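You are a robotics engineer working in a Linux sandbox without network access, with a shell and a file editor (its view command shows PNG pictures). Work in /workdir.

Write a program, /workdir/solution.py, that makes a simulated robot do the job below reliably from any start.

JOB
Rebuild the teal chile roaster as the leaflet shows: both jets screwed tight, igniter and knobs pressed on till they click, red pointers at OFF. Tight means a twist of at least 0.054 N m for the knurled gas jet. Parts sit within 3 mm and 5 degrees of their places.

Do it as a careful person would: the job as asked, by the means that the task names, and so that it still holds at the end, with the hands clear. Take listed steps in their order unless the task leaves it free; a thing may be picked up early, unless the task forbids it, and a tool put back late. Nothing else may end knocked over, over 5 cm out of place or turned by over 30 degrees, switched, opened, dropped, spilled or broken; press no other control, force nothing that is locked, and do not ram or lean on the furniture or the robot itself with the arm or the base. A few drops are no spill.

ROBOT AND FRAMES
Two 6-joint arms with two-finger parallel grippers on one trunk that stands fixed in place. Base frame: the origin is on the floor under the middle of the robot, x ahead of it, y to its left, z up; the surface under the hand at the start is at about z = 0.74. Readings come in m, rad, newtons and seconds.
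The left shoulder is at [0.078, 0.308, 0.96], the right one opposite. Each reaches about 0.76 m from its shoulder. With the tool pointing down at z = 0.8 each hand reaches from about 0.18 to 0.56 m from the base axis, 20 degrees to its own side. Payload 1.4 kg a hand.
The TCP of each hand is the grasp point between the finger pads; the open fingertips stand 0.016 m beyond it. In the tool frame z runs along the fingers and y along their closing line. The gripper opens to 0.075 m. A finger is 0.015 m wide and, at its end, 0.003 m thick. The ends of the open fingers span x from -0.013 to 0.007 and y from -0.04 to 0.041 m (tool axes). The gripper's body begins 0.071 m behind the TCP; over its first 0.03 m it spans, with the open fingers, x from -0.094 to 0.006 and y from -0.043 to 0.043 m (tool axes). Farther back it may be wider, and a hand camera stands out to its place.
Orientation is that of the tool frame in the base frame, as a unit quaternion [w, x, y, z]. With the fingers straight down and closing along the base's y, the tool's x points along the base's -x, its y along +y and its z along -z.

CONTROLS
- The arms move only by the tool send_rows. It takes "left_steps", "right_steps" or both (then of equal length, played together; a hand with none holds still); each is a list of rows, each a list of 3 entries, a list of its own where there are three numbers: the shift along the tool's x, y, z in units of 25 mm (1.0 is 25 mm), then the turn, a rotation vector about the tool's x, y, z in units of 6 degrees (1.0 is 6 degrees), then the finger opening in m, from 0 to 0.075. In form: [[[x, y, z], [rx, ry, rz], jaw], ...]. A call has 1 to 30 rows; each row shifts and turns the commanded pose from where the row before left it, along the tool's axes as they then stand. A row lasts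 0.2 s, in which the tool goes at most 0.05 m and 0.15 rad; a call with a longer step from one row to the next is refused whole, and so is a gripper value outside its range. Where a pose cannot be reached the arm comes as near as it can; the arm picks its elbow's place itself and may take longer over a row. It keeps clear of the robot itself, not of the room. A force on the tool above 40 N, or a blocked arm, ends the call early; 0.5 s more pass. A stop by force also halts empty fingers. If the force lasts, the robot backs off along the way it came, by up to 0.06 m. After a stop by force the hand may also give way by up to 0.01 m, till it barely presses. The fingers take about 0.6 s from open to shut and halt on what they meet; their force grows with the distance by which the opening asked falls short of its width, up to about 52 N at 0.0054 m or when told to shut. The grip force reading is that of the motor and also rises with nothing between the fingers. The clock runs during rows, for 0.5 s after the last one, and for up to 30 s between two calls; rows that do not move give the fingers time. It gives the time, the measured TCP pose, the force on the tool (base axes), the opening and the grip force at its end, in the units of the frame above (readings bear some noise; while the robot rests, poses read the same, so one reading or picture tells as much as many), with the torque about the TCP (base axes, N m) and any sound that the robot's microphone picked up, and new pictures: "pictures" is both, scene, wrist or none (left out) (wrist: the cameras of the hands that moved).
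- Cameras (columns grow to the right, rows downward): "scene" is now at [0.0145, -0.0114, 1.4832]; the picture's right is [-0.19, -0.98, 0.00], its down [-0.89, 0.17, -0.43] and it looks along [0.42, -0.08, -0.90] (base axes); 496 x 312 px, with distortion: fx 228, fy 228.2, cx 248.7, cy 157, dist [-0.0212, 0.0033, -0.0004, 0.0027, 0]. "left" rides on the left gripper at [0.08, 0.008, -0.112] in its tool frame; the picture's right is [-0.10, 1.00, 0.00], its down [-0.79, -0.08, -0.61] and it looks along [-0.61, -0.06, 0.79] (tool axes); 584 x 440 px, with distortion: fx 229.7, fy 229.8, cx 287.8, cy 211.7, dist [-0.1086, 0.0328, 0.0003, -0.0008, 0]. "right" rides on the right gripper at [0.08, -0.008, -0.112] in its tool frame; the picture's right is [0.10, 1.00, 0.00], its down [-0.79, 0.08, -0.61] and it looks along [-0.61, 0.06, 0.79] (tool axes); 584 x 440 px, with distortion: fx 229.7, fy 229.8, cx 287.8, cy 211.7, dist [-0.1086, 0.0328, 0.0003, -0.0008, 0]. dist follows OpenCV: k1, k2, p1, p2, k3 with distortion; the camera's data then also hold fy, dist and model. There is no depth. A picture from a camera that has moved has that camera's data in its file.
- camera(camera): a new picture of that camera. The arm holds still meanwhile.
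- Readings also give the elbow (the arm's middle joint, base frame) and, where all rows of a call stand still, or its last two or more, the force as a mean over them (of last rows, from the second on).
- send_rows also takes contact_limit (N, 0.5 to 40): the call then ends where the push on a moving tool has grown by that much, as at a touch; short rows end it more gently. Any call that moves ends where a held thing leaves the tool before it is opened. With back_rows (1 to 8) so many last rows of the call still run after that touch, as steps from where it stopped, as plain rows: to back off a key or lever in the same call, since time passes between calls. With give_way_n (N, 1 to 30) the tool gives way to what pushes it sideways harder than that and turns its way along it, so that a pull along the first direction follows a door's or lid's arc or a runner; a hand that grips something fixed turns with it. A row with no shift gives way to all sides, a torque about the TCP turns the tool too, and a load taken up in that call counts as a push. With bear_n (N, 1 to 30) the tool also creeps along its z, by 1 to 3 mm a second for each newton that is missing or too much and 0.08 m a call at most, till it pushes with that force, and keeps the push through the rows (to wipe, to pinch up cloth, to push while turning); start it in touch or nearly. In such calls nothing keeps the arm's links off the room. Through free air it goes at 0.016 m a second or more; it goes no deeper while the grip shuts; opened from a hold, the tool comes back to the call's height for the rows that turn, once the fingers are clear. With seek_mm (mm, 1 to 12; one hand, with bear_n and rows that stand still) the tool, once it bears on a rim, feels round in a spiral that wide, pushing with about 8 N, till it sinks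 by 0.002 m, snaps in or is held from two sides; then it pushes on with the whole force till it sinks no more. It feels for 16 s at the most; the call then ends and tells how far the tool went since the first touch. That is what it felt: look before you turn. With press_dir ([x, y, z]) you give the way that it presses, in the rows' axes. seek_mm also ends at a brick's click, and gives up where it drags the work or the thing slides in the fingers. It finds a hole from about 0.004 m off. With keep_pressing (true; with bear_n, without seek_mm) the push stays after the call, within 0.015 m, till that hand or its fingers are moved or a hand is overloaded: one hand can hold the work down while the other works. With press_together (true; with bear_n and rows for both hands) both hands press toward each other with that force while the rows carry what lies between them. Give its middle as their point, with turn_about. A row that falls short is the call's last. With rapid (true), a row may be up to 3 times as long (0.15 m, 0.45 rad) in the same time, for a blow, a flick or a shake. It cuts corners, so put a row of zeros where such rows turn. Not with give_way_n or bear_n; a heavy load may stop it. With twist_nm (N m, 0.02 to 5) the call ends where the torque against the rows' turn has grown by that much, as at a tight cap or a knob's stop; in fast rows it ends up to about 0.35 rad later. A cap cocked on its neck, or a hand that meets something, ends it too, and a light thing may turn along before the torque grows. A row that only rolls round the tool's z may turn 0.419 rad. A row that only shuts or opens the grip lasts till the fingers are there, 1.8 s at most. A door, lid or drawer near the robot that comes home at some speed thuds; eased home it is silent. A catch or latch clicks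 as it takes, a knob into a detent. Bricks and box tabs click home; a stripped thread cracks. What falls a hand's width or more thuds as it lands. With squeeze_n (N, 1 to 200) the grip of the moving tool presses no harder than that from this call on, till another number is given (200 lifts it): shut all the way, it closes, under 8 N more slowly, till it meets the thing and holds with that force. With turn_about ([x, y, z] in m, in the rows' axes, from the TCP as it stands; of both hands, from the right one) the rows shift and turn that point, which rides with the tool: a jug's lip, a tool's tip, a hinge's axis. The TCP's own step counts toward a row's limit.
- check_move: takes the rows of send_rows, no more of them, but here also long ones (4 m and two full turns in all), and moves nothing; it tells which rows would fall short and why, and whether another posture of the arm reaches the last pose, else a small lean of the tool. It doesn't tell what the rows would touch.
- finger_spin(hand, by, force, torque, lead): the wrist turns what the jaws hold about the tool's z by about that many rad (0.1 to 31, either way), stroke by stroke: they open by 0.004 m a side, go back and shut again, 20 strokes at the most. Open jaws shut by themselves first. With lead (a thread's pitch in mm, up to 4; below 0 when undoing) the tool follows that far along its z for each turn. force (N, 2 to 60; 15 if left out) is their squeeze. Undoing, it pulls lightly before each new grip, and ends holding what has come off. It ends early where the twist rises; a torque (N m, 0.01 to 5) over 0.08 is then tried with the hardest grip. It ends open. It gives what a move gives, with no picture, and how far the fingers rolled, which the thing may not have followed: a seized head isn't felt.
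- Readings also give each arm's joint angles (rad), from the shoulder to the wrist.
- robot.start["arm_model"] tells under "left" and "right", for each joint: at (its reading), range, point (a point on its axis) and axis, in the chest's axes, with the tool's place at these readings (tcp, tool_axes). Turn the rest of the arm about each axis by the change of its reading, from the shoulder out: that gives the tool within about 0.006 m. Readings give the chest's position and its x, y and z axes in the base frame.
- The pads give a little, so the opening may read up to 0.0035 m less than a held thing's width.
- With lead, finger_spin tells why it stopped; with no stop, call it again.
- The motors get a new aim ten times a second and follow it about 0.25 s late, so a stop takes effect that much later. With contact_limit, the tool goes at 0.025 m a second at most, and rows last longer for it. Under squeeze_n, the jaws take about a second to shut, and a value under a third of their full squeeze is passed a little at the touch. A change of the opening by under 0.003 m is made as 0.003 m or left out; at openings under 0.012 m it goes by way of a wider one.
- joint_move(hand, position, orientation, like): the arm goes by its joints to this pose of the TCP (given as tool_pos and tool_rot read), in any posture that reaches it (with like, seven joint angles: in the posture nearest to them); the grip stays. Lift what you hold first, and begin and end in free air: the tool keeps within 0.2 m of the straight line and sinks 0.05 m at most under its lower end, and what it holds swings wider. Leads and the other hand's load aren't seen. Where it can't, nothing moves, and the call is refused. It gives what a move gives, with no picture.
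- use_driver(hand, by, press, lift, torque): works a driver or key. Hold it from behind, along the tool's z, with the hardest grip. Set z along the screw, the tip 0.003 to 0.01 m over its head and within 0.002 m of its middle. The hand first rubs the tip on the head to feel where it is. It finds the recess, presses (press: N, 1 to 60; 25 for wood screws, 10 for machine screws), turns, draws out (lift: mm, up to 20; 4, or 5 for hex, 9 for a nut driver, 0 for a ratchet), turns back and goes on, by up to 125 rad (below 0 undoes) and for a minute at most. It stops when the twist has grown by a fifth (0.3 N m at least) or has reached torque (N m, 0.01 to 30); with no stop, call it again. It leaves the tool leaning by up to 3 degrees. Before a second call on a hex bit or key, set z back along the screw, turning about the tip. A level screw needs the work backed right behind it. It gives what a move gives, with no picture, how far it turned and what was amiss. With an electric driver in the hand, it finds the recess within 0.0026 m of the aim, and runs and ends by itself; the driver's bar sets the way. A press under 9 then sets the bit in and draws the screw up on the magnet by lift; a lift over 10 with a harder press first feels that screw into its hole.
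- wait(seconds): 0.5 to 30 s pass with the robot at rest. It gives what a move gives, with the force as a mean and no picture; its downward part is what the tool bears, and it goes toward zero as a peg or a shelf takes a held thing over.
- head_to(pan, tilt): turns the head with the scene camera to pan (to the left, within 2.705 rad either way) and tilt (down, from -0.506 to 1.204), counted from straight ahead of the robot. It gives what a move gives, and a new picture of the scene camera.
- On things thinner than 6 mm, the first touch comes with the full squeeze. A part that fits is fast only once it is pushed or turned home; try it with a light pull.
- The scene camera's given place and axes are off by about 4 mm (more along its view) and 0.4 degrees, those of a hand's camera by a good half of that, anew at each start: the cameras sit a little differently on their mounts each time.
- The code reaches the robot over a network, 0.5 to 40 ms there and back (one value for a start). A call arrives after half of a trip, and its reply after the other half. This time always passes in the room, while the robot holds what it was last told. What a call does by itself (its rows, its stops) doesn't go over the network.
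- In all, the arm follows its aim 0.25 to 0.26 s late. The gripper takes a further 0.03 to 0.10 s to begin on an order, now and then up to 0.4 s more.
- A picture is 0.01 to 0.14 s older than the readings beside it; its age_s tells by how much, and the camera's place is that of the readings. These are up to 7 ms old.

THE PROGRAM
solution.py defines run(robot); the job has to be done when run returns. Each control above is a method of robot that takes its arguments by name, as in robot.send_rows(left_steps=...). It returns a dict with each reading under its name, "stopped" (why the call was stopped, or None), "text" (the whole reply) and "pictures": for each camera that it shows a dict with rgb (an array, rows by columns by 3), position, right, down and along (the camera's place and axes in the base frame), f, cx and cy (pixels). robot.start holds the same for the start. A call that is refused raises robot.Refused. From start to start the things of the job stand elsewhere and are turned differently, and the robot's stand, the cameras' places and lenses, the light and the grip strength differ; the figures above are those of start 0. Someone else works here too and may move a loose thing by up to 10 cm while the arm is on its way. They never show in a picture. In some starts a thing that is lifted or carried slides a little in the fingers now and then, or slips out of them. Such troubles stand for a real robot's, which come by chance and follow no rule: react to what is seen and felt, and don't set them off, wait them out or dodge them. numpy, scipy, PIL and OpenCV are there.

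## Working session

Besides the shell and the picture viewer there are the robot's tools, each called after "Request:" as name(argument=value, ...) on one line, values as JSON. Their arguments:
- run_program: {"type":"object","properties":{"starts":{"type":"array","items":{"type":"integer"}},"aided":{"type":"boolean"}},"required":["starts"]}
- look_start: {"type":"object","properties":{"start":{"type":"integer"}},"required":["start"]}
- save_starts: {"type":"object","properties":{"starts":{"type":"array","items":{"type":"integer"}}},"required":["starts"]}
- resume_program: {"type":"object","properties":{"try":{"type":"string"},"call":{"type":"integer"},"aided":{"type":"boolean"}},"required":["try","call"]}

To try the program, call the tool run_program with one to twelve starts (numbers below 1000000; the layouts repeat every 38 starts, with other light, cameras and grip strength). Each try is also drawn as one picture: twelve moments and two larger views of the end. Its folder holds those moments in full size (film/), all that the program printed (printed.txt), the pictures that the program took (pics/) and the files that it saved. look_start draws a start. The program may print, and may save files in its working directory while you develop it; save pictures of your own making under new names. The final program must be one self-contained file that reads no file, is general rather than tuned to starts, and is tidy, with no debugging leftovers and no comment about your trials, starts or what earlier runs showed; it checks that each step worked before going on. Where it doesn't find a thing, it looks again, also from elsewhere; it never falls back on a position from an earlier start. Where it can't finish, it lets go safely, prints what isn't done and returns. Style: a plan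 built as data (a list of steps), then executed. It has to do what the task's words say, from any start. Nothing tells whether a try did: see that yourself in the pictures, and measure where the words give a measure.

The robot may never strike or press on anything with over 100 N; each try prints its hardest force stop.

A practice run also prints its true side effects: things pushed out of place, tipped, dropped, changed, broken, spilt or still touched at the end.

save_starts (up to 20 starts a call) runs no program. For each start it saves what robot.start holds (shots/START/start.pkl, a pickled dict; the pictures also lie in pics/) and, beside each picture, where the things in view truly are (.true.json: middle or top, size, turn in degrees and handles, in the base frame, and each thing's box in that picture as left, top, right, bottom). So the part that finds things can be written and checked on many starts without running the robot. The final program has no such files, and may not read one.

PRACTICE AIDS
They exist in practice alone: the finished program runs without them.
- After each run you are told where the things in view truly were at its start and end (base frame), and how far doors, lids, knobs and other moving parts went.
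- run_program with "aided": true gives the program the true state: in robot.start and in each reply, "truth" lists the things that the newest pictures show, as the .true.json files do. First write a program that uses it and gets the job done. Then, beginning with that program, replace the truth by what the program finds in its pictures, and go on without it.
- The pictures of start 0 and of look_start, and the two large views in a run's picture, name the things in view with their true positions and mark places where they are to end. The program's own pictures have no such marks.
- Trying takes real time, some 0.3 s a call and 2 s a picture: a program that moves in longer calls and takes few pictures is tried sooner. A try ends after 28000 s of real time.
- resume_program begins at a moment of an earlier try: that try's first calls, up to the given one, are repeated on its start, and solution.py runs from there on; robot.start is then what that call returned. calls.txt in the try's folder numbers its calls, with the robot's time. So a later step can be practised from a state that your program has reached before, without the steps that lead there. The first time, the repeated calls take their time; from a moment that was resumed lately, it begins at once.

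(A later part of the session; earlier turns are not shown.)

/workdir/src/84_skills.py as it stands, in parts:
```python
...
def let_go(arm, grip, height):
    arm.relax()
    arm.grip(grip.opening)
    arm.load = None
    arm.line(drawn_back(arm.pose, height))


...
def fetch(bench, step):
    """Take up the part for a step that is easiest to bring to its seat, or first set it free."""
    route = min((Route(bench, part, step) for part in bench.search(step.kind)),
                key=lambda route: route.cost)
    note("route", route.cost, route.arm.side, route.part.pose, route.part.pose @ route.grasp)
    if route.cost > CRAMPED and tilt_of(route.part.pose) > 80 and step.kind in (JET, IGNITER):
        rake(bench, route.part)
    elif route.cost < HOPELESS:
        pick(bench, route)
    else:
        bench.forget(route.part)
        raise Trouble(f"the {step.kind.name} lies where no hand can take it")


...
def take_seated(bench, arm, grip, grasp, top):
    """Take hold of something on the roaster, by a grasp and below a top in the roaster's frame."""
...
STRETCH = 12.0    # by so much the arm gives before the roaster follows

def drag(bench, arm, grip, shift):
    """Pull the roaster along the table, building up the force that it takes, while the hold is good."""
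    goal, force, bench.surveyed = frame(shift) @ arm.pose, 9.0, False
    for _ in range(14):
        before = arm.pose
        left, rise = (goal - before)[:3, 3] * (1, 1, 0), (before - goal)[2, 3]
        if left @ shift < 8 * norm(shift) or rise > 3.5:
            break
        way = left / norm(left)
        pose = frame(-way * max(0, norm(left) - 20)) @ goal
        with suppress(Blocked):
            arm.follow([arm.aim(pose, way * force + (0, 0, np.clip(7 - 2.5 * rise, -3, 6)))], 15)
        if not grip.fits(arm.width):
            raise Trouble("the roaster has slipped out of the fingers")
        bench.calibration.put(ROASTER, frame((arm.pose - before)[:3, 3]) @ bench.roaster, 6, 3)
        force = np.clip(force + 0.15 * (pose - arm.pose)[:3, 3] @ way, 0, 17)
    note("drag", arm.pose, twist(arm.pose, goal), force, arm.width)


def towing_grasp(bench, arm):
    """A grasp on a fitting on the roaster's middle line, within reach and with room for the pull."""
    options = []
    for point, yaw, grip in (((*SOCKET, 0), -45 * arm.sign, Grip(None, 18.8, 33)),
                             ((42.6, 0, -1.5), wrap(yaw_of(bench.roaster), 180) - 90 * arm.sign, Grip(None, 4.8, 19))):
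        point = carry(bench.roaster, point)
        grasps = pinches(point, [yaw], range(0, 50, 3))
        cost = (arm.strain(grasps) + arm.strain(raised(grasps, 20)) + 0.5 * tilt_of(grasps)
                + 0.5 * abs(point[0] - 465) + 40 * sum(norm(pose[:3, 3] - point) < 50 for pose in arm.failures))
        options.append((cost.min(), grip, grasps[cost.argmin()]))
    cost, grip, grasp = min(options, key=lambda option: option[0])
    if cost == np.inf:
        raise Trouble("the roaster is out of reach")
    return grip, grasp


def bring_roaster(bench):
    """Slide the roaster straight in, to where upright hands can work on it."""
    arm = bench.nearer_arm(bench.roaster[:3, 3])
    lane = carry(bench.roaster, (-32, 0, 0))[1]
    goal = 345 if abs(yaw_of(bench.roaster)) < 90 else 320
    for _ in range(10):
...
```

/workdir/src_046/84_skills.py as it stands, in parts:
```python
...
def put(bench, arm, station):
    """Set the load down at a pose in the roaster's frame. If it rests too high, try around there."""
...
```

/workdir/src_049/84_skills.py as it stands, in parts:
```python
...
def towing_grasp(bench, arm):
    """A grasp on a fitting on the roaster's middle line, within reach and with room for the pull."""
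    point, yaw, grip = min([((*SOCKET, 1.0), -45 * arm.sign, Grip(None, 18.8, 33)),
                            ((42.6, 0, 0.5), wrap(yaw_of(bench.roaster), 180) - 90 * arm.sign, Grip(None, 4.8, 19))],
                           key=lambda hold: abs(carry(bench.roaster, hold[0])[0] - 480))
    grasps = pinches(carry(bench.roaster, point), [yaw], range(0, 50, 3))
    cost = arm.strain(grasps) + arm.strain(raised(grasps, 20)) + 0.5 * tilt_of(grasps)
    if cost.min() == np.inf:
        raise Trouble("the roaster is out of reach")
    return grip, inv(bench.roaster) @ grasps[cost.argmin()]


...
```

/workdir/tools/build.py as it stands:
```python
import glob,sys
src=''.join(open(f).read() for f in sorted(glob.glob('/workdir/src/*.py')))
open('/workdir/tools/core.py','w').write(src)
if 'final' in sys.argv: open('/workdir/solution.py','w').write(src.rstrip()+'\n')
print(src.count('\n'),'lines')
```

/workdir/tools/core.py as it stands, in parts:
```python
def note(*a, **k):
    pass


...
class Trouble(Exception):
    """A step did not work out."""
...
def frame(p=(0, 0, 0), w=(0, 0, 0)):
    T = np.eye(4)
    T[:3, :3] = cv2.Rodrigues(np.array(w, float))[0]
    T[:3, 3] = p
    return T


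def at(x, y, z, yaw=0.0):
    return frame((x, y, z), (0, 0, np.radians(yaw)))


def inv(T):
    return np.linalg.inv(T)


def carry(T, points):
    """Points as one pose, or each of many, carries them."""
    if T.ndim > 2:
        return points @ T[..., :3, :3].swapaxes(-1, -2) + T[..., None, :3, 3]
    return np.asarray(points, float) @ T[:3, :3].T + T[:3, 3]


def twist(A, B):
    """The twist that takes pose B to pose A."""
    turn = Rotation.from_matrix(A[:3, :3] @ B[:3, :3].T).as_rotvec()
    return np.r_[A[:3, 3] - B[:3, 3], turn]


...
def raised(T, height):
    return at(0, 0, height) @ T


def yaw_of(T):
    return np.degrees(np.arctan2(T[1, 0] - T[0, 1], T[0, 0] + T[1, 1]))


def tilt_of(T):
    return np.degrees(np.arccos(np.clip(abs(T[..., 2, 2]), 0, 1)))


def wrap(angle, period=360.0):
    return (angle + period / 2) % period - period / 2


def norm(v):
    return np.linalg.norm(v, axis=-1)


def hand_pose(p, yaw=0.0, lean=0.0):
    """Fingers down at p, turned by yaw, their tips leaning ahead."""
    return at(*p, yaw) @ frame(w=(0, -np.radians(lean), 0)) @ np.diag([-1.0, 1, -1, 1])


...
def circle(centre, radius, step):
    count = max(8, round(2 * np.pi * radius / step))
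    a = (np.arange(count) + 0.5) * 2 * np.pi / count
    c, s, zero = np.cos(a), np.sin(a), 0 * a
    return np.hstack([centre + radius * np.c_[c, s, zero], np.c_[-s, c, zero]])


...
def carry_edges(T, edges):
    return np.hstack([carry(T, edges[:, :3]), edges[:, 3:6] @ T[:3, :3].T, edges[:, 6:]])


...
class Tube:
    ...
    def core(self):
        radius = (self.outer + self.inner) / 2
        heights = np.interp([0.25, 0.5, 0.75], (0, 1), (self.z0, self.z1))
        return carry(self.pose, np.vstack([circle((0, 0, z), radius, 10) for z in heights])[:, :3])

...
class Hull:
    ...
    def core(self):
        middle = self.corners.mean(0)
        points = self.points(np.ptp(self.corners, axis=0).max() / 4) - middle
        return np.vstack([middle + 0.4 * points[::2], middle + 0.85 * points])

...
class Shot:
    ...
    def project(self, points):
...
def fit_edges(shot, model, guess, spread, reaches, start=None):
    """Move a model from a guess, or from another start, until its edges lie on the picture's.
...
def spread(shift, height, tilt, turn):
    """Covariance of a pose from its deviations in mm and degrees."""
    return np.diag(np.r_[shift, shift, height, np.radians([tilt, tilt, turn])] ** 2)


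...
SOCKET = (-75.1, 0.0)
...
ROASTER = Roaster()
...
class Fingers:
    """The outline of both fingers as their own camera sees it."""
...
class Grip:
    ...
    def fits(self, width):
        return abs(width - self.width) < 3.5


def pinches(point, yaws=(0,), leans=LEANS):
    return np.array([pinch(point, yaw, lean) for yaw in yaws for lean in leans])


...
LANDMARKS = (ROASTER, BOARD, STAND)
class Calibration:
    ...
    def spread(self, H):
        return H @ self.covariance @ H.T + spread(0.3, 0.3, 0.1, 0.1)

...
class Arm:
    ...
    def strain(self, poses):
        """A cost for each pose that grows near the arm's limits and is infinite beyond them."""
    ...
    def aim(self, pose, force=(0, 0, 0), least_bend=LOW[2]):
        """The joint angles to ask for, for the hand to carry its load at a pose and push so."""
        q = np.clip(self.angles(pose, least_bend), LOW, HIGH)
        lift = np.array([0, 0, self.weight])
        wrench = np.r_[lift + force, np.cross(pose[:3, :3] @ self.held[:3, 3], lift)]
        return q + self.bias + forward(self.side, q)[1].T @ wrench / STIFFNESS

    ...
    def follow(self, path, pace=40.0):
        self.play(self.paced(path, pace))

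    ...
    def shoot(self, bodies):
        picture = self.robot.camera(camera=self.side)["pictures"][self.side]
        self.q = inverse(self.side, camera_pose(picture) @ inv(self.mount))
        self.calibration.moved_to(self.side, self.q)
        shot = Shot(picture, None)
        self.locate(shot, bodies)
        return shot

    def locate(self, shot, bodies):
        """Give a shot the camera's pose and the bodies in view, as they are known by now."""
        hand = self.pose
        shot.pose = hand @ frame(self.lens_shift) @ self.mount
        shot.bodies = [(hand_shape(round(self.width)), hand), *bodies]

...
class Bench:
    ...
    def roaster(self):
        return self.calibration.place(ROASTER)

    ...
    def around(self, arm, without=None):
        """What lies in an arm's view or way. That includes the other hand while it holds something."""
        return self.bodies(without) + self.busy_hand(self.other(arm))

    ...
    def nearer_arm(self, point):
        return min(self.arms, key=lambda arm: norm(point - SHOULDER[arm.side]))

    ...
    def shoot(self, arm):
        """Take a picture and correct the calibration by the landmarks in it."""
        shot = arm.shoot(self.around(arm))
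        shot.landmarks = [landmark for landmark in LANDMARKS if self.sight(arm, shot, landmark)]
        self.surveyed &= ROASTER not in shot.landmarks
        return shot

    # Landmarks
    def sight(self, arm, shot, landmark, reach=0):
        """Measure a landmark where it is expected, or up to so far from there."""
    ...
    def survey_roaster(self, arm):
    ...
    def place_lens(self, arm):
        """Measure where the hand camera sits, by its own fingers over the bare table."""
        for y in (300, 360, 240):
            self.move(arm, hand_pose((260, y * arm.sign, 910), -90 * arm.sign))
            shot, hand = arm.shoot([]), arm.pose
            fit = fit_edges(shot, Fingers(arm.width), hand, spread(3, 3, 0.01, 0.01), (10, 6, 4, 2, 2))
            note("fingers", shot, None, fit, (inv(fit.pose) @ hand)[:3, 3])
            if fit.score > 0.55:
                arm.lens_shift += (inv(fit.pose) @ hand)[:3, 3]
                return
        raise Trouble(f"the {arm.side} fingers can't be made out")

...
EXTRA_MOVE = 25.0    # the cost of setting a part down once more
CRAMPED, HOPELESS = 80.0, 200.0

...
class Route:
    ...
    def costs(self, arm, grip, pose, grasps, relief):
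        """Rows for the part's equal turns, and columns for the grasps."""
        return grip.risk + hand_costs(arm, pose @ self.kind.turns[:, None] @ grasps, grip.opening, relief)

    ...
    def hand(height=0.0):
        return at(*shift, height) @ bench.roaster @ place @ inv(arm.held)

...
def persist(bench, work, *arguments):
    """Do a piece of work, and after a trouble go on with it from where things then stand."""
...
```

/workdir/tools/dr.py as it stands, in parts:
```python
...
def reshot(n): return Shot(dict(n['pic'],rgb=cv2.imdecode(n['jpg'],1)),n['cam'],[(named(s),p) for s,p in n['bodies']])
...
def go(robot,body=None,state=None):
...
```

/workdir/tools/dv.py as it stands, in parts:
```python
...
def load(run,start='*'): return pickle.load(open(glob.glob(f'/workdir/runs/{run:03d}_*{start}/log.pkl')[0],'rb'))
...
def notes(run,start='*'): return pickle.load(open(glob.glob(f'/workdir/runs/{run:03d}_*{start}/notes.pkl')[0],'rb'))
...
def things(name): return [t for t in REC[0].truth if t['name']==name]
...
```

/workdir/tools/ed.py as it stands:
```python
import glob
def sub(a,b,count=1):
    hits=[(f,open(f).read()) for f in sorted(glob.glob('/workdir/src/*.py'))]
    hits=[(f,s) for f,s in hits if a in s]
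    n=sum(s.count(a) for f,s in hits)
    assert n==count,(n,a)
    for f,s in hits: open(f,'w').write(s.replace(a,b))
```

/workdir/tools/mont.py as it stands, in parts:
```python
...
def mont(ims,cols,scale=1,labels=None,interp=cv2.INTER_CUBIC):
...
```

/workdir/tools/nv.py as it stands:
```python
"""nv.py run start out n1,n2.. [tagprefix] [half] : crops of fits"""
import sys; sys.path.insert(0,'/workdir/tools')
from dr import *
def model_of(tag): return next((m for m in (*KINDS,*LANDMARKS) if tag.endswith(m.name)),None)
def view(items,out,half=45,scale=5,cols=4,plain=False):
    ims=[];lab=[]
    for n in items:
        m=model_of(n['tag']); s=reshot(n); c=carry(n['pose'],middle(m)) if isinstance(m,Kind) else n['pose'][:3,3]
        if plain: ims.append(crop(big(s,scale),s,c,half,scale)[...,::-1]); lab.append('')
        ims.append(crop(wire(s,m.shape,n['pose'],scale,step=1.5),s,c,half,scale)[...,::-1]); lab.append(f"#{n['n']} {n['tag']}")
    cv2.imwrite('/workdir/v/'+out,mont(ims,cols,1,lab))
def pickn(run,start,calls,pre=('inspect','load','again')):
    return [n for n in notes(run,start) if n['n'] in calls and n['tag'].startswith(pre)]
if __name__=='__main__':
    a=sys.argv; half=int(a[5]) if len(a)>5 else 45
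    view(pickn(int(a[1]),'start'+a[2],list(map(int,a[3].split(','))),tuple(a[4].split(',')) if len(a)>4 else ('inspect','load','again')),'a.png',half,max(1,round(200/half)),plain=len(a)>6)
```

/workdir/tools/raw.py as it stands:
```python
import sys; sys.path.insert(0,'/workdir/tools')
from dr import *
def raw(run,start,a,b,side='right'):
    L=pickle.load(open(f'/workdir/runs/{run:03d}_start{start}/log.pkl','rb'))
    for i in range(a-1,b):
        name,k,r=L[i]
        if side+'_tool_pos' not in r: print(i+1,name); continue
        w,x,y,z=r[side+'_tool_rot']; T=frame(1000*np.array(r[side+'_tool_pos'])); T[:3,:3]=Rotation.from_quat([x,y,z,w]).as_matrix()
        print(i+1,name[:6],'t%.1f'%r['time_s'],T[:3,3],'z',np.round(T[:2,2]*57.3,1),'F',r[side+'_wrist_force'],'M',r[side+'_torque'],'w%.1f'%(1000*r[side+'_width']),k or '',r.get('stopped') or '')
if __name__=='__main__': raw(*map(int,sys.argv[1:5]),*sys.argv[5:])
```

```bash
cd /workdir; grep -v "\*\*" runs/050_start24/log.txt | grep "^#" | sed 's/  */ /g' | cut -c1-170 | head -40; python tools/raw.py 50 24 88 97 | cut -c1-130; grep -h "fingers (" runs/049_*/log.txt | sed 's/.*) s/s/' | tr '\n' ' '
```

```text
#0 t0 ===== get_bearings real 0 cpu 0
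#3 t6 overview roaster (582.3 -100.8 797.7 | yaw 2.9 tilt 0.3) s0.71 n454 | err (-575.7 99.9 0.0 | 0.0 0.0 -3.0)
#3 t6 overview board (565.3 194.4 740.3 | yaw -0.3 tilt 0.1) s0.92 n177 
#3 t6 overview stand (452.1 -392.0 739.8 | yaw -2.1 tilt 0.0) s0.91 n76 
#5 t13 fingers (260.1 299.4 911.7 | yaw -17.0 tilt 0.2) s0.87 n96 [1.1 1.9 1.1] 
#8 t17 sight roaster s0.87 n385 (-3.3 -11.2 7.3 | -1.1 -1.8 -0.5) 0.68 | err (6.6 -0.9 0.0 | 0.0 0.0 -0.1)
#8 t17 sight stand s0.99 n75 (-1.1 0.3 1.4 | -0.1 0.2 0.5) 1.29 
#11 t29 fingers (258.9 -300.5 910.2 | yaw -159.2 tilt 0.1) s0.66 n96 [-1.1 -0.9 -0.3] 
#14 t32 sight roaster s0.90 n390 (0.7 12.7 4.0 | 1.6 -3.0 -2.4) 3.99 | err (4.7 -2.6 0.0 | 0.0 0.0 -0.1)
#14 t32 sight board s0.46 n84 (-0.6 -0.5 1.1 | 0.2 0.0 -0.1) 0.45 
#14 t32 ===== bring_roaster real 44 cpu 4
#17 t38 sight roaster s0.81 n340 (1.6 -1.7 1.5 | -0.1 0.2 -0.4) 2.71 | err (3.8 0.6 0.0 | 0.0 0.0 -0.3)
#21 t46 reached (0.4 1.5 3.7 | 0.3 -0.3 0.0)
#22 t46 gripped 17.80 18.80 (0.1 1.1 3.5 | 0.4 -0.2 0.1)
#36 t87 drag (455.4 -98.4 821.4 | yaw 35.3 tilt 20.2) (64.3 1.7 0.7 | -0.1 -2.5 0.1) 17.00 17.50
#40 t92 sight roaster s0.85 n342 (8.4 -2.9 0.4 | 0.1 0.0 0.5) 2.12 | err (-4.7 4.5 0.0 | 0.0 0.0 -0.4)
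#43 t96 sight roaster s0.78 n321 (-0.4 -1.2 0.2 | -0.1 0.0 0.0) 1.31 | err (2.1 2.2 0.0 | 0.0 0.0 0.1)
#48 t106 reached (1.6 0.9 3.9 | 0.4 -0.6 0.1)
#49 t106 gripped 17.50 18.80 (1.8 0.1 3.8 | 0.4 -0.6 -0.1)
#63 t143 TROUBLE the roaster has slipped out of the fingers
#64 t143 TROUBLE the right arm stopped: stopped in row 1 (right hand): the held thing left the tool; the commanded pose is now the measured one
#70 t151 sight roaster s0.81 n327 (0.8 -3.8 0.2 | -0.1 -0.0 0.2) 0.49 | err (0.4 4.3 0.0 | 0.0 0.0 -0.8)
#70 t151 sight board s0.56 n115 (-3.2 8.3 0.7 | 0.1 -0.1 0.2) 2.99 
#76 t163 reached (2.1 0.7 4.4 | 0.2 -0.7 0.0)
#76 t163 TROUBLE something is in the fingers' way
#81 t169 sight roaster s0.80 n331 (-0.1 -0.4 -0.3 | -0.0 0.1 -0.0) 1.10 | err (1.3 1.1 0.0 | 0.0 0.0 -0.6)
#85 t176 reached (2.0 0.2 4.2 | 0.2 -0.5 -0.0)
#85 t176 TROUBLE something is in the fingers' way
#90 t184 sight roaster s0.56 n313 (-2.0 2.8 1.6 | -0.0 0.3 0.6) 4.46 | err (1.2 0.9 0.0 | 0.0 0.0 -0.6)
#95 t194 reached (0.4 1.7 2.4 | 0.3 -0.4 0.3)
#96 t195 gripped 5.00 4.80 (-1.5 0.9 2.0 | 0.3 -1.1 1.6)
#97 t198 TROUBLE the right arm stopped: stopped in row 7 (right hand): the held thing left the tool; the commanded pose is now the measured one
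#97 t198 end real 334 cpu 5
88 send_r t181.9 [554.  -98.  839.2] z [ 0.  42.5] F [3.3, 0.2, 0.5] M [-0.05, 0.07, 0.02] w19.1  
89 send_r t184.0 [ 554.8 -100.1  833.3] z [-0.3 42.8] F [1.8, 0.5, 0.4] M [0.04, -0.01, -0.02] w19.1  
90 camera
91 send_r t186.3 [554.6 -96.8 837. ] z [-0.4 42.6] F [11.4, 1.4, -0.6] M [0.01, 0.15, -0.06] w19.1  
92 send_r t187.4 [555.5 -95.4 822.2] z [-0.2 42.6] F [-2.8, 0.2, 1.9] M [0.03, 0.01, 0.02] w19.1  
93 send_r t189.6 [555.7 -93.6 819.9] z [-0.5 43.1] F [0.6, 0.1, 1.1] M [0.02, 0.02, 0.01] w19.1  
94 send_r t191.7 [553.6 -96.3 820.1] z [-0.6 42.6] F [5.8, 1.1, -0.6] M [0.06, 0.09, -0.01] w19.1  
95 send_r t193.8 [554.2 -94.  819.9] z [-0.5 42.9] F [2.0, 0.2, 1.8] M [0.04, 0.06, 0.0] w19.1  
96 send_r t194.8 [552.2 -94.8 819.4] z [-1.  42.8] F [-12.5, -1.0, -0.3] M [0.08, -0.03, 0.66] w5.0 {'squeeze_n': 200} 
97 send_r t197.7 [487.2 -81.6 829.3] z [-8.8 43.8] F [1.2, 1.0, -0.5] M [0.02, 0.02, 0.01] w0.0  stopped in row 7 (right hand): th
s0.80 n96 [-1.6 -0.2  6.6]  s0.65 n96 [-2.2 -0.3  4. ]  s0.87 n96 [ 4.3 -0.8 -2.8]  s0.85 n96 [-5.8  1.2  3.2]  s0.85 n96 [1.1 1.  0.1]  s0.75 n96 [-0.1 -1.8 -1.9]  s0.66 n96 [ 0.2  1.  -1.3]  s0.93 n96 [-2.3  2.5  0.5]  s0.90 n96 [-3.9  0.1  3.1]  s0.87 n96 [-0.3  2.1  0.4]  s0.87 n96 [1.1 1.9 1.1]  s0.64 n96 [-1.  -0.9 -0.4]  s0.72 n96 [-1.9  3.4  4.6]  s0.58 n96 [ 1.8 -0.   0.2]  s0.84 n96 [ 2.  -0.1 -3.9]  s0.69 n96 [ 1.3  0.2 -0.1]  s0.87 n96 [ 1.9 -0.7 -0.5]  s0.89 n96 [ 3.2  0.4 -2.5]  s0.91 n96 [-0.7 -0.4 -1.1]  s0.85 n96 [-2.8 -1.4  2.2]  s0.94 n96 [-1.5 -3.   1.7]  s0.68 n96 [ 0.4  0.9 -0.6]  s0.69 n96 [-0.5 -0.3 -0.5]  s0.75 n96 [-1.7  1.7  3. ]  
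```

```bash
cd /workdir; cat > /tmp/v5.py <<'E'
import sys; sys.path.insert(0,'/workdir/tools')
from nv import *
ims=[];lab=[]
for f in sorted(glob.glob('/workdir/runs/050_*/notes.pkl')+glob.glob('/workdir/runs/049_*/notes.pkl')):
  ns=[n for n in pickle.load(open(f,'rb'))[:12] if n['tag']=='fingers']
  for i,n in enumerate(ns):
    s=reshot(n); hand=n['bodies'][0][1]; w=n['width'][min(i,1)]; F=Fingers(w)
    out=[]
    for k in (-8,-4,0,4,8):
        st=hand@at(0.6*k,0,-0.8*k)
        fit=fit_edges(s,F,hand,spread(3,3,0.01,0.01),(10,6,4,2,2) if k==0 else (4,3,2,2),st)
        out.append((fit.score,(inv(fit.pose)@hand)[:3,3],fit.pose))
    b=max(out,key=lambda o:o[0])
    print(f.split('/')[-2][2:],i,'w%.1f'%w,'was %.2f'%out[2][0],out[2][1].round(1),'best %.2f'%b[0],b[1].round(1))
    if out[2][0]<0.7 and f.split('/')[-2][:3]=='050' or 'start27' in f and i==1:
        im=big(s,3).copy(); e=carry_edges(out[2][2],F.edges)
        for p in s.project(e[:,:3]): cv2.circle(im,tuple(np.int32((p+0.5)*3)),1,(255,0,255),-1)
        ims.append(im[450:950,330:1400][...,::-1]); lab.append(f.split('/')[-2]+str(i))
cv2.imwrite('/workdir/v/a.png',mont(ims[:3],1,1,lab[:3]))
E
python /tmp/v5.py
```

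```text
9_start10 0 w75.0 was 0.81 [-1.5 -0.3  6.6] best 0.81 [-1.5 -0.3  6.6]
9_start10 1 w75.0 was 0.66 [-2.2 -0.3  4. ] best 0.66 [-2.2 -0.3  4. ]
9_start11 0 w75.0 was 0.87 [ 4.3 -0.8 -2.8] best 0.87 [ 4.3 -0.8 -2.8]
9_start11 1 w75.0 was 0.84 [-5.8  1.2  3.1] best 0.84 [-5.8  1.2  3.1]
9_start12 0 w74.9 was 0.85 [1.1 1.  0.1] best 0.85 [1.1 1.  0.1]
9_start12 1 w74.9 was 0.74 [-0.1 -1.8 -1.9] best 0.76 [ 0.1 -1.6 -2.1]
9_start22 0 w75.1 was 0.66 [ 0.2  1.  -1.3] best 0.76 [-0.6  1.2 -1.4]
9_start22 1 w75.1 was 0.93 [-2.3  2.5  0.5] best 0.93 [-2.3  2.5  0.5]
9_start23 0 w75.2 was 0.90 [-3.9  0.1  3.2] best 0.90 [-3.9  0.1  3.2]
9_start23 1 w75.2 was 0.88 [-0.3  2.1  0.5] best 0.89 [-0.3  2.1  0.5]
9_start24 0 w74.9 was 0.87 [1.1 1.9 1.2] best 0.87 [1.1 1.9 1.2]
9_start24 1 w74.9 was 0.65 [-1.  -0.9 -0.3] best 0.65 [-1.  -0.9 -0.3]
9_start27 0 w75.0 was 0.73 [-1.8  3.3  4.5] best 0.73 [-1.8  3.3  4.5]
9_start27 1 w75.0 was 0.60 [ 1.7 -0.1  0.1] best 0.61 [ 1.7 -0.1  0.1]
9_start30 0 w75.1 was 0.85 [ 1.9 -0.1 -3.9] best 0.86 [ 1.9 -0.1 -3.9]
9_start30 1 w75.1 was 0.70 [ 1.3  0.2 -0. ] best 0.70 [ 1.3  0.2 -0. ]
9_start32 0 w75.0 was 0.88 [ 1.9 -0.7 -0.4] best 0.88 [ 1.9 -0.7 -0.4]
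9_start32 1 w75.0 was 0.89 [ 3.2  0.4 -2.5] best 0.89 [ 3.2  0.4 -2.5]
9_start33 0 w75.0 was 0.91 [-0.7 -0.4 -1.1] best 0.91 [-0.7 -0.4 -1.1]
9_start33 1 w75.0 was 0.85 [-2.8 -1.4  2.2] best 0.86 [-2.8 -1.4  2.2]
9_start35 0 w75.1 was 0.94 [-1.5 -3.   1.7] best 0.94 [-1.5 -3.   1.7]
9_start35 1 w75.1 was 0.67 [ 0.4  0.9 -0.6] best 0.70 [ 0.4  0.9 -0.6]
9_start37 0 w75.1 was 0.69 [-0.4 -0.3 -0.5] best 0.69 [-0.5 -0.3 -0.5]
9_start37 1 w75.1 was 0.75 [-1.7  1.7  3. ] best 0.76 [-1.7  1.7  3. ]
0_start11 0 w75.0 was 0.85 [ 4.3 -0.8 -2.7] best 0.85 [ 4.3 -0.8 -2.7]
0_start11 1 w75.0 was 0.83 [-5.8  1.2  3.2] best 0.83 [-5.8  1.2  3.2]
0_start24 0 w74.9 was 0.87 [1.1 1.9 1.2] best 0.87 [1.1 1.9 1.2]
0_start24 1 w74.9 was 0.66 [-1.  -0.9 -0.3] best 0.66 [-1.  -0.9 -0.3]
0_start27 0 w75.0 was 0.72 [-1.8  3.3  4.5] best 0.73 [-1.9  3.3  4.6]
0_start27 1 w75.0 was 0.65 [ 1.6 -0.2  0.3] best 0.67 [ 1.5 -0.2  0.1]
0_start3 0 w75.1 was 0.86 [-1.  -0.4 -3.5] best 0.86 [-1.  -0.4 -3.4]
0_start3 1 w75.1 was 0.90 [ 2.1  2.4 -3.6] best 0.90 [ 2.1  2.4 -3.7]
0_start35 0 w75.1 was 0.93 [-1.5 -3.   1.7] best 0.93 [-1.5 -3.   1.7]
0_start35 1 w75.1 was 0.68 [ 0.4  0.9 -0.6] best 0.69 [ 0.4  0.9 -0.7]
0_start9 0 w74.9 was 0.86 [-1.2  0.6  3.9] best 0.86 [-1.2  0.6  3.9]
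0_start9 1 w74.9 was 0.66 [ 0.2 -1.7 -4. ] best 0.66 [ 0.2 -1.7 -4. ]
```

View /workdir/v/a.png

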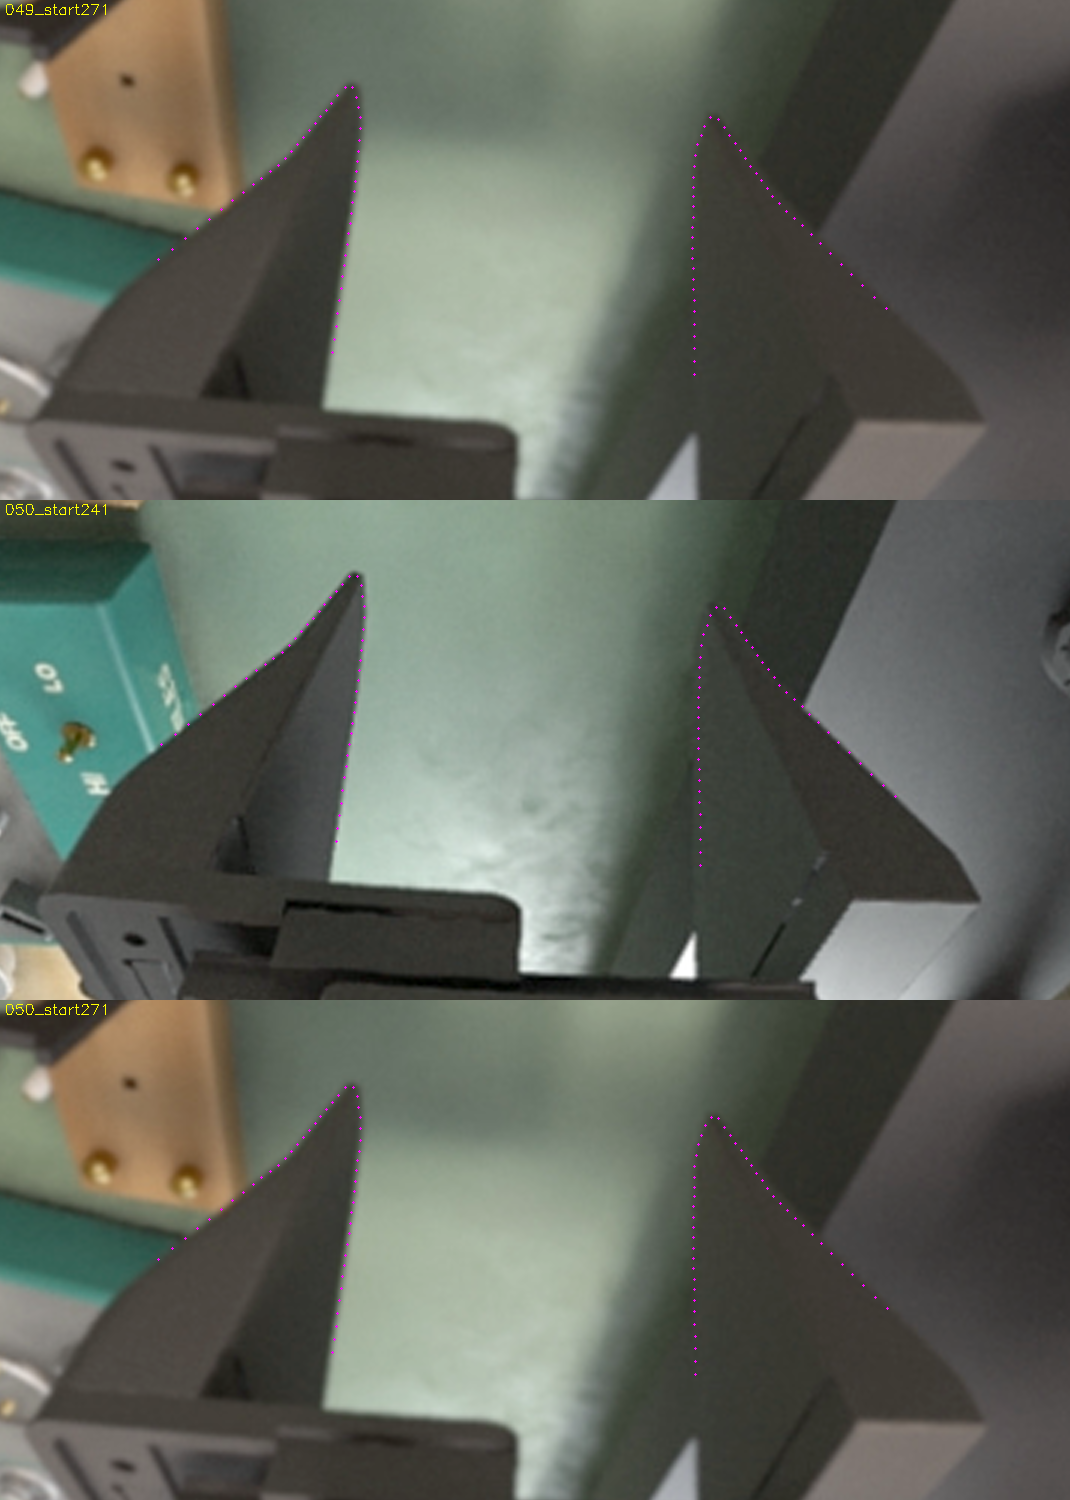

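```bash
cd /workdir; for f in runs/049_* runs/050_*; do echo -n "$(basename $f) "; grep -B1 -E "gripped .* (18.80|4.80) " $f/log.txt | grep reached | head -4 | sed 's/.*reached (\([^|]*\)|.*/[\1]/' | tr '\n' ' '; echo -n " || jets "; grep -B1 -E "gripped .* 13.70 " $f/log.txt | grep reached | head -4 | sed 's/.*reached ([^ ]* [^ ]* \([^|]*\)|.*/\1/' | tr '\n' ' '; echo; done; grep -B6 "fingers' way" runs/050_start3/log.txt | cut -c1-160
```

```text
049_start10 [-0.1 -0.2 0.4 ] [0.0 -0.3 -0.3 ] [0.4 0.6 0.0 ]  || jets -1.2  0.7  0.0  -0.1  
049_start11 [-0.3 1.4 -0.8 ] [0.3 -0.1 0.4 ] [0.2 0.4 1.2 ]  || jets -0.4  0.1  0.6  -1.0  
049_start12 [0.3 -0.5 0.8 ] [0.4 0.8 0.8 ] [0.3 0.2 1.0 ]  || jets 0.5  -0.1  -1.0  0.1  
049_start22 [-0.4 -0.0 0.0 ] [0.5 0.3 0.7 ] [-0.4 0.5 0.7 ]  || jets -0.8  3.0  0.3  0.3  
049_start23 [0.2 0.1 -0.3 ] [1.4 -1.0 0.8 ] [0.2 -0.8 1.4 ]  || jets -1.5  -1.2  -2.0  -2.8  
049_start24 [0.9 0.8 2.9 ] [-0.4 1.3 0.9 ] [0.5 0.1 0.8 ]  || jets 
049_start27 [0.6 0.2 0.3 ] [0.3 -0.2 -0.4 ]  || jets -0.6  -0.3  -0.5  0.4  
049_start30 [-1.2 -0.2 1.9 ] [0.4 0.2 1.0 ] [0.3 -0.3 0.0 ]  || jets -1.0  -2.1  -1.9  -0.3  
049_start32 [-1.2 -0.9 -0.3 ] [-0.0 0.7 0.6 ] [0.1 -0.2 0.8 ]  || jets 0.4  -1.6  1.4  0.3  
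049_start33 [0.4 -0.3 1.0 ] [0.5 -0.4 1.6 ]  || jets -0.8  0.3  -0.2  1.4  
049_start35 [0.3 0.3 1.4 ] [0.5 0.2 1.6 ] [-0.2 0.4 1.4 ]  || jets -1.0  -0.1  
049_start37 [0.5 -0.3 1.1 ] [1.3 -1.6 2.6 ] [1.4 0.0 2.8 ]  || jets -1.1  -1.4  1.1  -0.5  
050_start11 [-0.3 0.6 0.6 ] [1.2 0.9 1.0 ] [1.7 0.4 1.5 ]  || jets 0.3  -0.4  
050_start24 [0.4 1.5 3.7 ] [1.6 0.9 3.9 ] [0.4 1.7 2.4 ]  || jets 
050_start27 [1.0 -0.7 1.5 ] [0.5 -0.1 1.5 ] [0.4 -1.0 2.8 ]  || jets -1.5  -0.4  -0.4  -0.0  
050_start3 [-0.1 1.5 1.2 ] [0.4 -0.3 1.5 ] [1.5 -0.2 3.4 ]  || jets 0.9  1.4  0.9  0.8  
050_start35 [0.9 0.9 1.6 ] [1.6 0.3 2.6 ] [0.6 1.3 3.2 ] [0.3 1.1 3.3 ]  || jets -0.4  -0.3  
050_start9 [-0.2 -0.7 1.5 ] [0.3 -0.4 1.3 ]  || jets -0.5  -0.5  
#121 t209 study gas jet (421.1 -294.3 762.0 | yaw -0.0 tilt 0.0) 1.44 | err [-3.  -3.3 -0. ] tilt 0
#121 t209 route 0.00 right (465.0 -299.5 762.0 | yaw 0.5 tilt 0.0) (466.1 -298.4 781.5 | yaw 90.0 tilt 0.0)
#124 t219 sight roaster s0.59 n200 (-1.1 -0.1 0.7 | -0.1 0.3 0.1) 1.46 | err (-3.5 -0.7 0.0 | 0.0 0.0 0.4)
#124 t219 sight stand s0.99 n168 (-0.5 -1.1 0.3 | -0.0 0.2 -0.0) 1.56 
#124 t219 again gas jet (474.1 -299.3 761.8 | yaw 1.3 tilt 0.5) s0.57 n31 | err [ 3.9 -8.2 -0.2] tilt 0
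#129 t230 reached (-0.9 0.6 8.3 | -0.1 -0.0 -0.1)
#129 t230 TROUBLE something is in the fingers' way
--
#247 t441 sight stand s0.93 n87 (0.6 0.3 -0.6 | 0.1 0.1 0.0) 0.97 
#247 t441 study gas jet (337.3 -156.6 799.4 | yaw -0.4 tilt 0.1) 1.69 | err [-3.8 -1.6 -0.6] rel [-1.4 -0.8 -0.6] true [ -8.5 -49.8   0. ] tilt 0
#247 t441 route 1.63 right (337.3 -156.6 799.4 | yaw -0.4 tilt 0.1) (337.7 -155.2 818.9 | yaw -4.0 tilt 0.1)
#250 t451 sight roaster s0.73 n314 (-0.8 0.3 0.2 | 0.2 -0.2 0.1) 1.20 | err (-2.7 -0.8 0.0 | 0.0 0.0 0.3)
#250 t451 again gas jet (337.5 -157.2 799.6 | yaw -0.7 tilt 4.6) s0.80 n49 | err [-3.3 -2.8 -0.5] rel [-0.6 -2.  -0.5] true [ -8.5 -49.8   0. ] tilt 0
#254 t459 reached (0.8 1.2 5.7 | 0.3 -0.3 0.0)
#254 t459 TROUBLE something is in the fingers' way
```

```bash
cd /workdir; cat > /tmp/e6.py <<'E'
from ed import sub
sub("((*SOCKET, 0), -45 * arm.sign","((*SOCKET, 1.5), -45 * arm.sign")
sub("((42.6, 0, -1.5), wrap","((42.6, 0, 0.5), wrap")
sub("hand_pose((260, y * arm.sign, 910), -90 * arm.sign)","hand_pose((320, y * arm.sign, 910), -90 * arm.sign)")
s=open('/workdir/src/84_skills.py').read()
a=s.index('def drag(bench, arm, grip, shift):')
s=s[:a]+'''def drag(bench, arm, grip, shift):
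    """Pull the roaster along the table, bearing some of its weight and building up the force that it takes."""
    goal, force, lift, bench.surveyed = frame(shift) @ arm.pose, 9.0, 6.0, False
    for _ in range(14):
        before = arm.pose
        left = (goal - before)[:3, 3] * (1, 1, 0)
        if left @ shift < 8 * norm(shift) or (before - goal)[2, 3] > 5:
            break
        way = left / norm(left)
        pose = frame(-way * max(0, norm(left) - 20)) @ goal
        try:
            arm.follow([arm.aim(pose, way * force + (0, 0, lift))], 15)
        except Blocked:
            lift = min(lift + 2, 12)
        if not grip.fits(arm.width):
            raise Trouble("the roaster has slipped out of the fingers")
        bench.calibration.put(ROASTER, frame((arm.pose - before)[:3, 3]) @ bench.roaster, 6, 3)
        force = np.clip(force + 0.15 * (pose - arm.pose)[:3, 3] @ way, 0, 17)
    note("drag", arm.pose, twist(arm.pose, goal), force, lift, arm.width)


def towing_grasp(bench, arm, shift):
    """A grasp on the igniter's socket or, if need be, on the burner's collar, with room for the pull."""
    across, options = wrap(yaw_of(bench.roaster), 180) - 90 * arm.sign, []
    for point, yaw, grip in (((*SOCKET, 1.5), -45 * arm.sign, Grip(None, 18.8, 33)),
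                             ((42.6, 0, 0.5), across, Grip(None, 4.8, 19, risk=50))):
        point = carry(bench.roaster, point)
        grasps = pinches(point, [yaw], range(0, 50, 3))
        cost = (arm.strain(grasps) + arm.strain(raised(grasps, 20)) + 0.5 * tilt_of(grasps) + grip.risk
                + np.minimum(arm.strain(at(shift - 25, 0, 0) @ grasps), 60)
                + 30 * sum(norm(pose[:3, 3] - point) < 50 for pose in arm.failures))
        options.append((cost.min(), grip, grasps[cost.argmin()]))
    cost, grip, grasp = min(options, key=lambda option: option[0])
    if cost == np.inf:
        raise Trouble("the roaster is out of reach")
    return grip, grasp


def bring_roaster(bench):
    """Slide the roaster straight in, to where upright hands can work on it."""
    arm = bench.nearer_arm(bench.roaster[:3, 3])
    lane = carry(bench.roaster, (-32, 0, 0))[1]
    goal = 345 if abs(yaw_of(bench.roaster)) < 90 else 320
    for _ in range(10):
        if bench.roaster[0, 3] < goal + 18:
            return
        shift = max(-100, goal - bench.roaster[0, 3]) - STRETCH
        grip, grasp = towing_grasp(bench, arm, shift)
        take_seated(bench, arm, grip, inv(bench.roaster) @ grasp, 9)
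        try:
            drag(bench, arm, grip, np.array([shift, np.clip(lane - grasp[1, 3], -10, 10), 0]))
        except Trouble:
            arm.failures.append(grasp)
            raise
        let_go(arm, grip, 35)
        if ROASTER not in bench.shoot(arm).landmarks:
            bench.survey_roaster(arm)
    raise Trouble("the roaster does not come within reach")
'''
open('/workdir/src/84_skills.py','w').write(s)
sub('''        options = []
        for (arm, grip), then in zip(self.ways, after):
            cost = self.costs(arm, grip, self.part.pose, grip.poses, self.relief) + then
            turn, grasp''','''        options, self.cramped = [], True
        for (arm, grip), then in zip(self.ways, after):
            first = self.costs(arm, grip, self.part.pose, grip.poses, self.relief)
            cost = first + then
            self.cramped &= not np.any((first < CRAMPED + grip.risk) & (cost < HOPELESS))
            turn, grasp''')
sub("CRAMPED, HOPELESS = 80.0, 200.0","CRAMPED, HOPELESS = 50.0, 200.0")
sub("    if route.cost > CRAMPED and tilt_of","    if route.cramped and tilt_of")
sub('''        """Take a picture and correct the calibration by the landmarks in it."""
        shot = arm.shoot(self.around(arm))
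        shot.landmarks = [landmark for landmark in LANDMARKS if self.sight(arm, shot, landmark)]
        self.surveyed &= ROASTER not in shot.landmarks
        return shot
''','''        """Take a picture, and by the landmarks in it correct the calibration and the places of things."""
        shot, place = arm.shoot(self.around(arm)), self.calibration.place
        before = {landmark: place(landmark) for landmark in LANDMARKS}
        shot.landmarks = [landmark for landmark in LANDMARKS if self.sight(arm, shot, landmark)]
        self.surveyed &= ROASTER not in shot.landmarks
        for part in self.loose:
            nearest = min(LANDMARKS, key=lambda landmark: norm((before[landmark] - part.pose)[:3, 3]))
            part.pose = place(nearest) @ inv(before[nearest]) @ part.pose
        arm.locate(shot, self.around(arm))
        return shot
''')
E
cd tools; PYTHONPATH=. python /tmp/e6.py; python build.py; cd ..; cat > solution.py <<'E'
import sys,os; sys.path.insert(0,'/workdir/tools')
from dr import *
def run(robot):
    core.PATIENCE=5; CAP[0]=330
    def body(b):
        for work in (get_bearings,bring_roaster): core.persist(b,work)
    go(robot,body)
E
```

```text
2263 lines
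```

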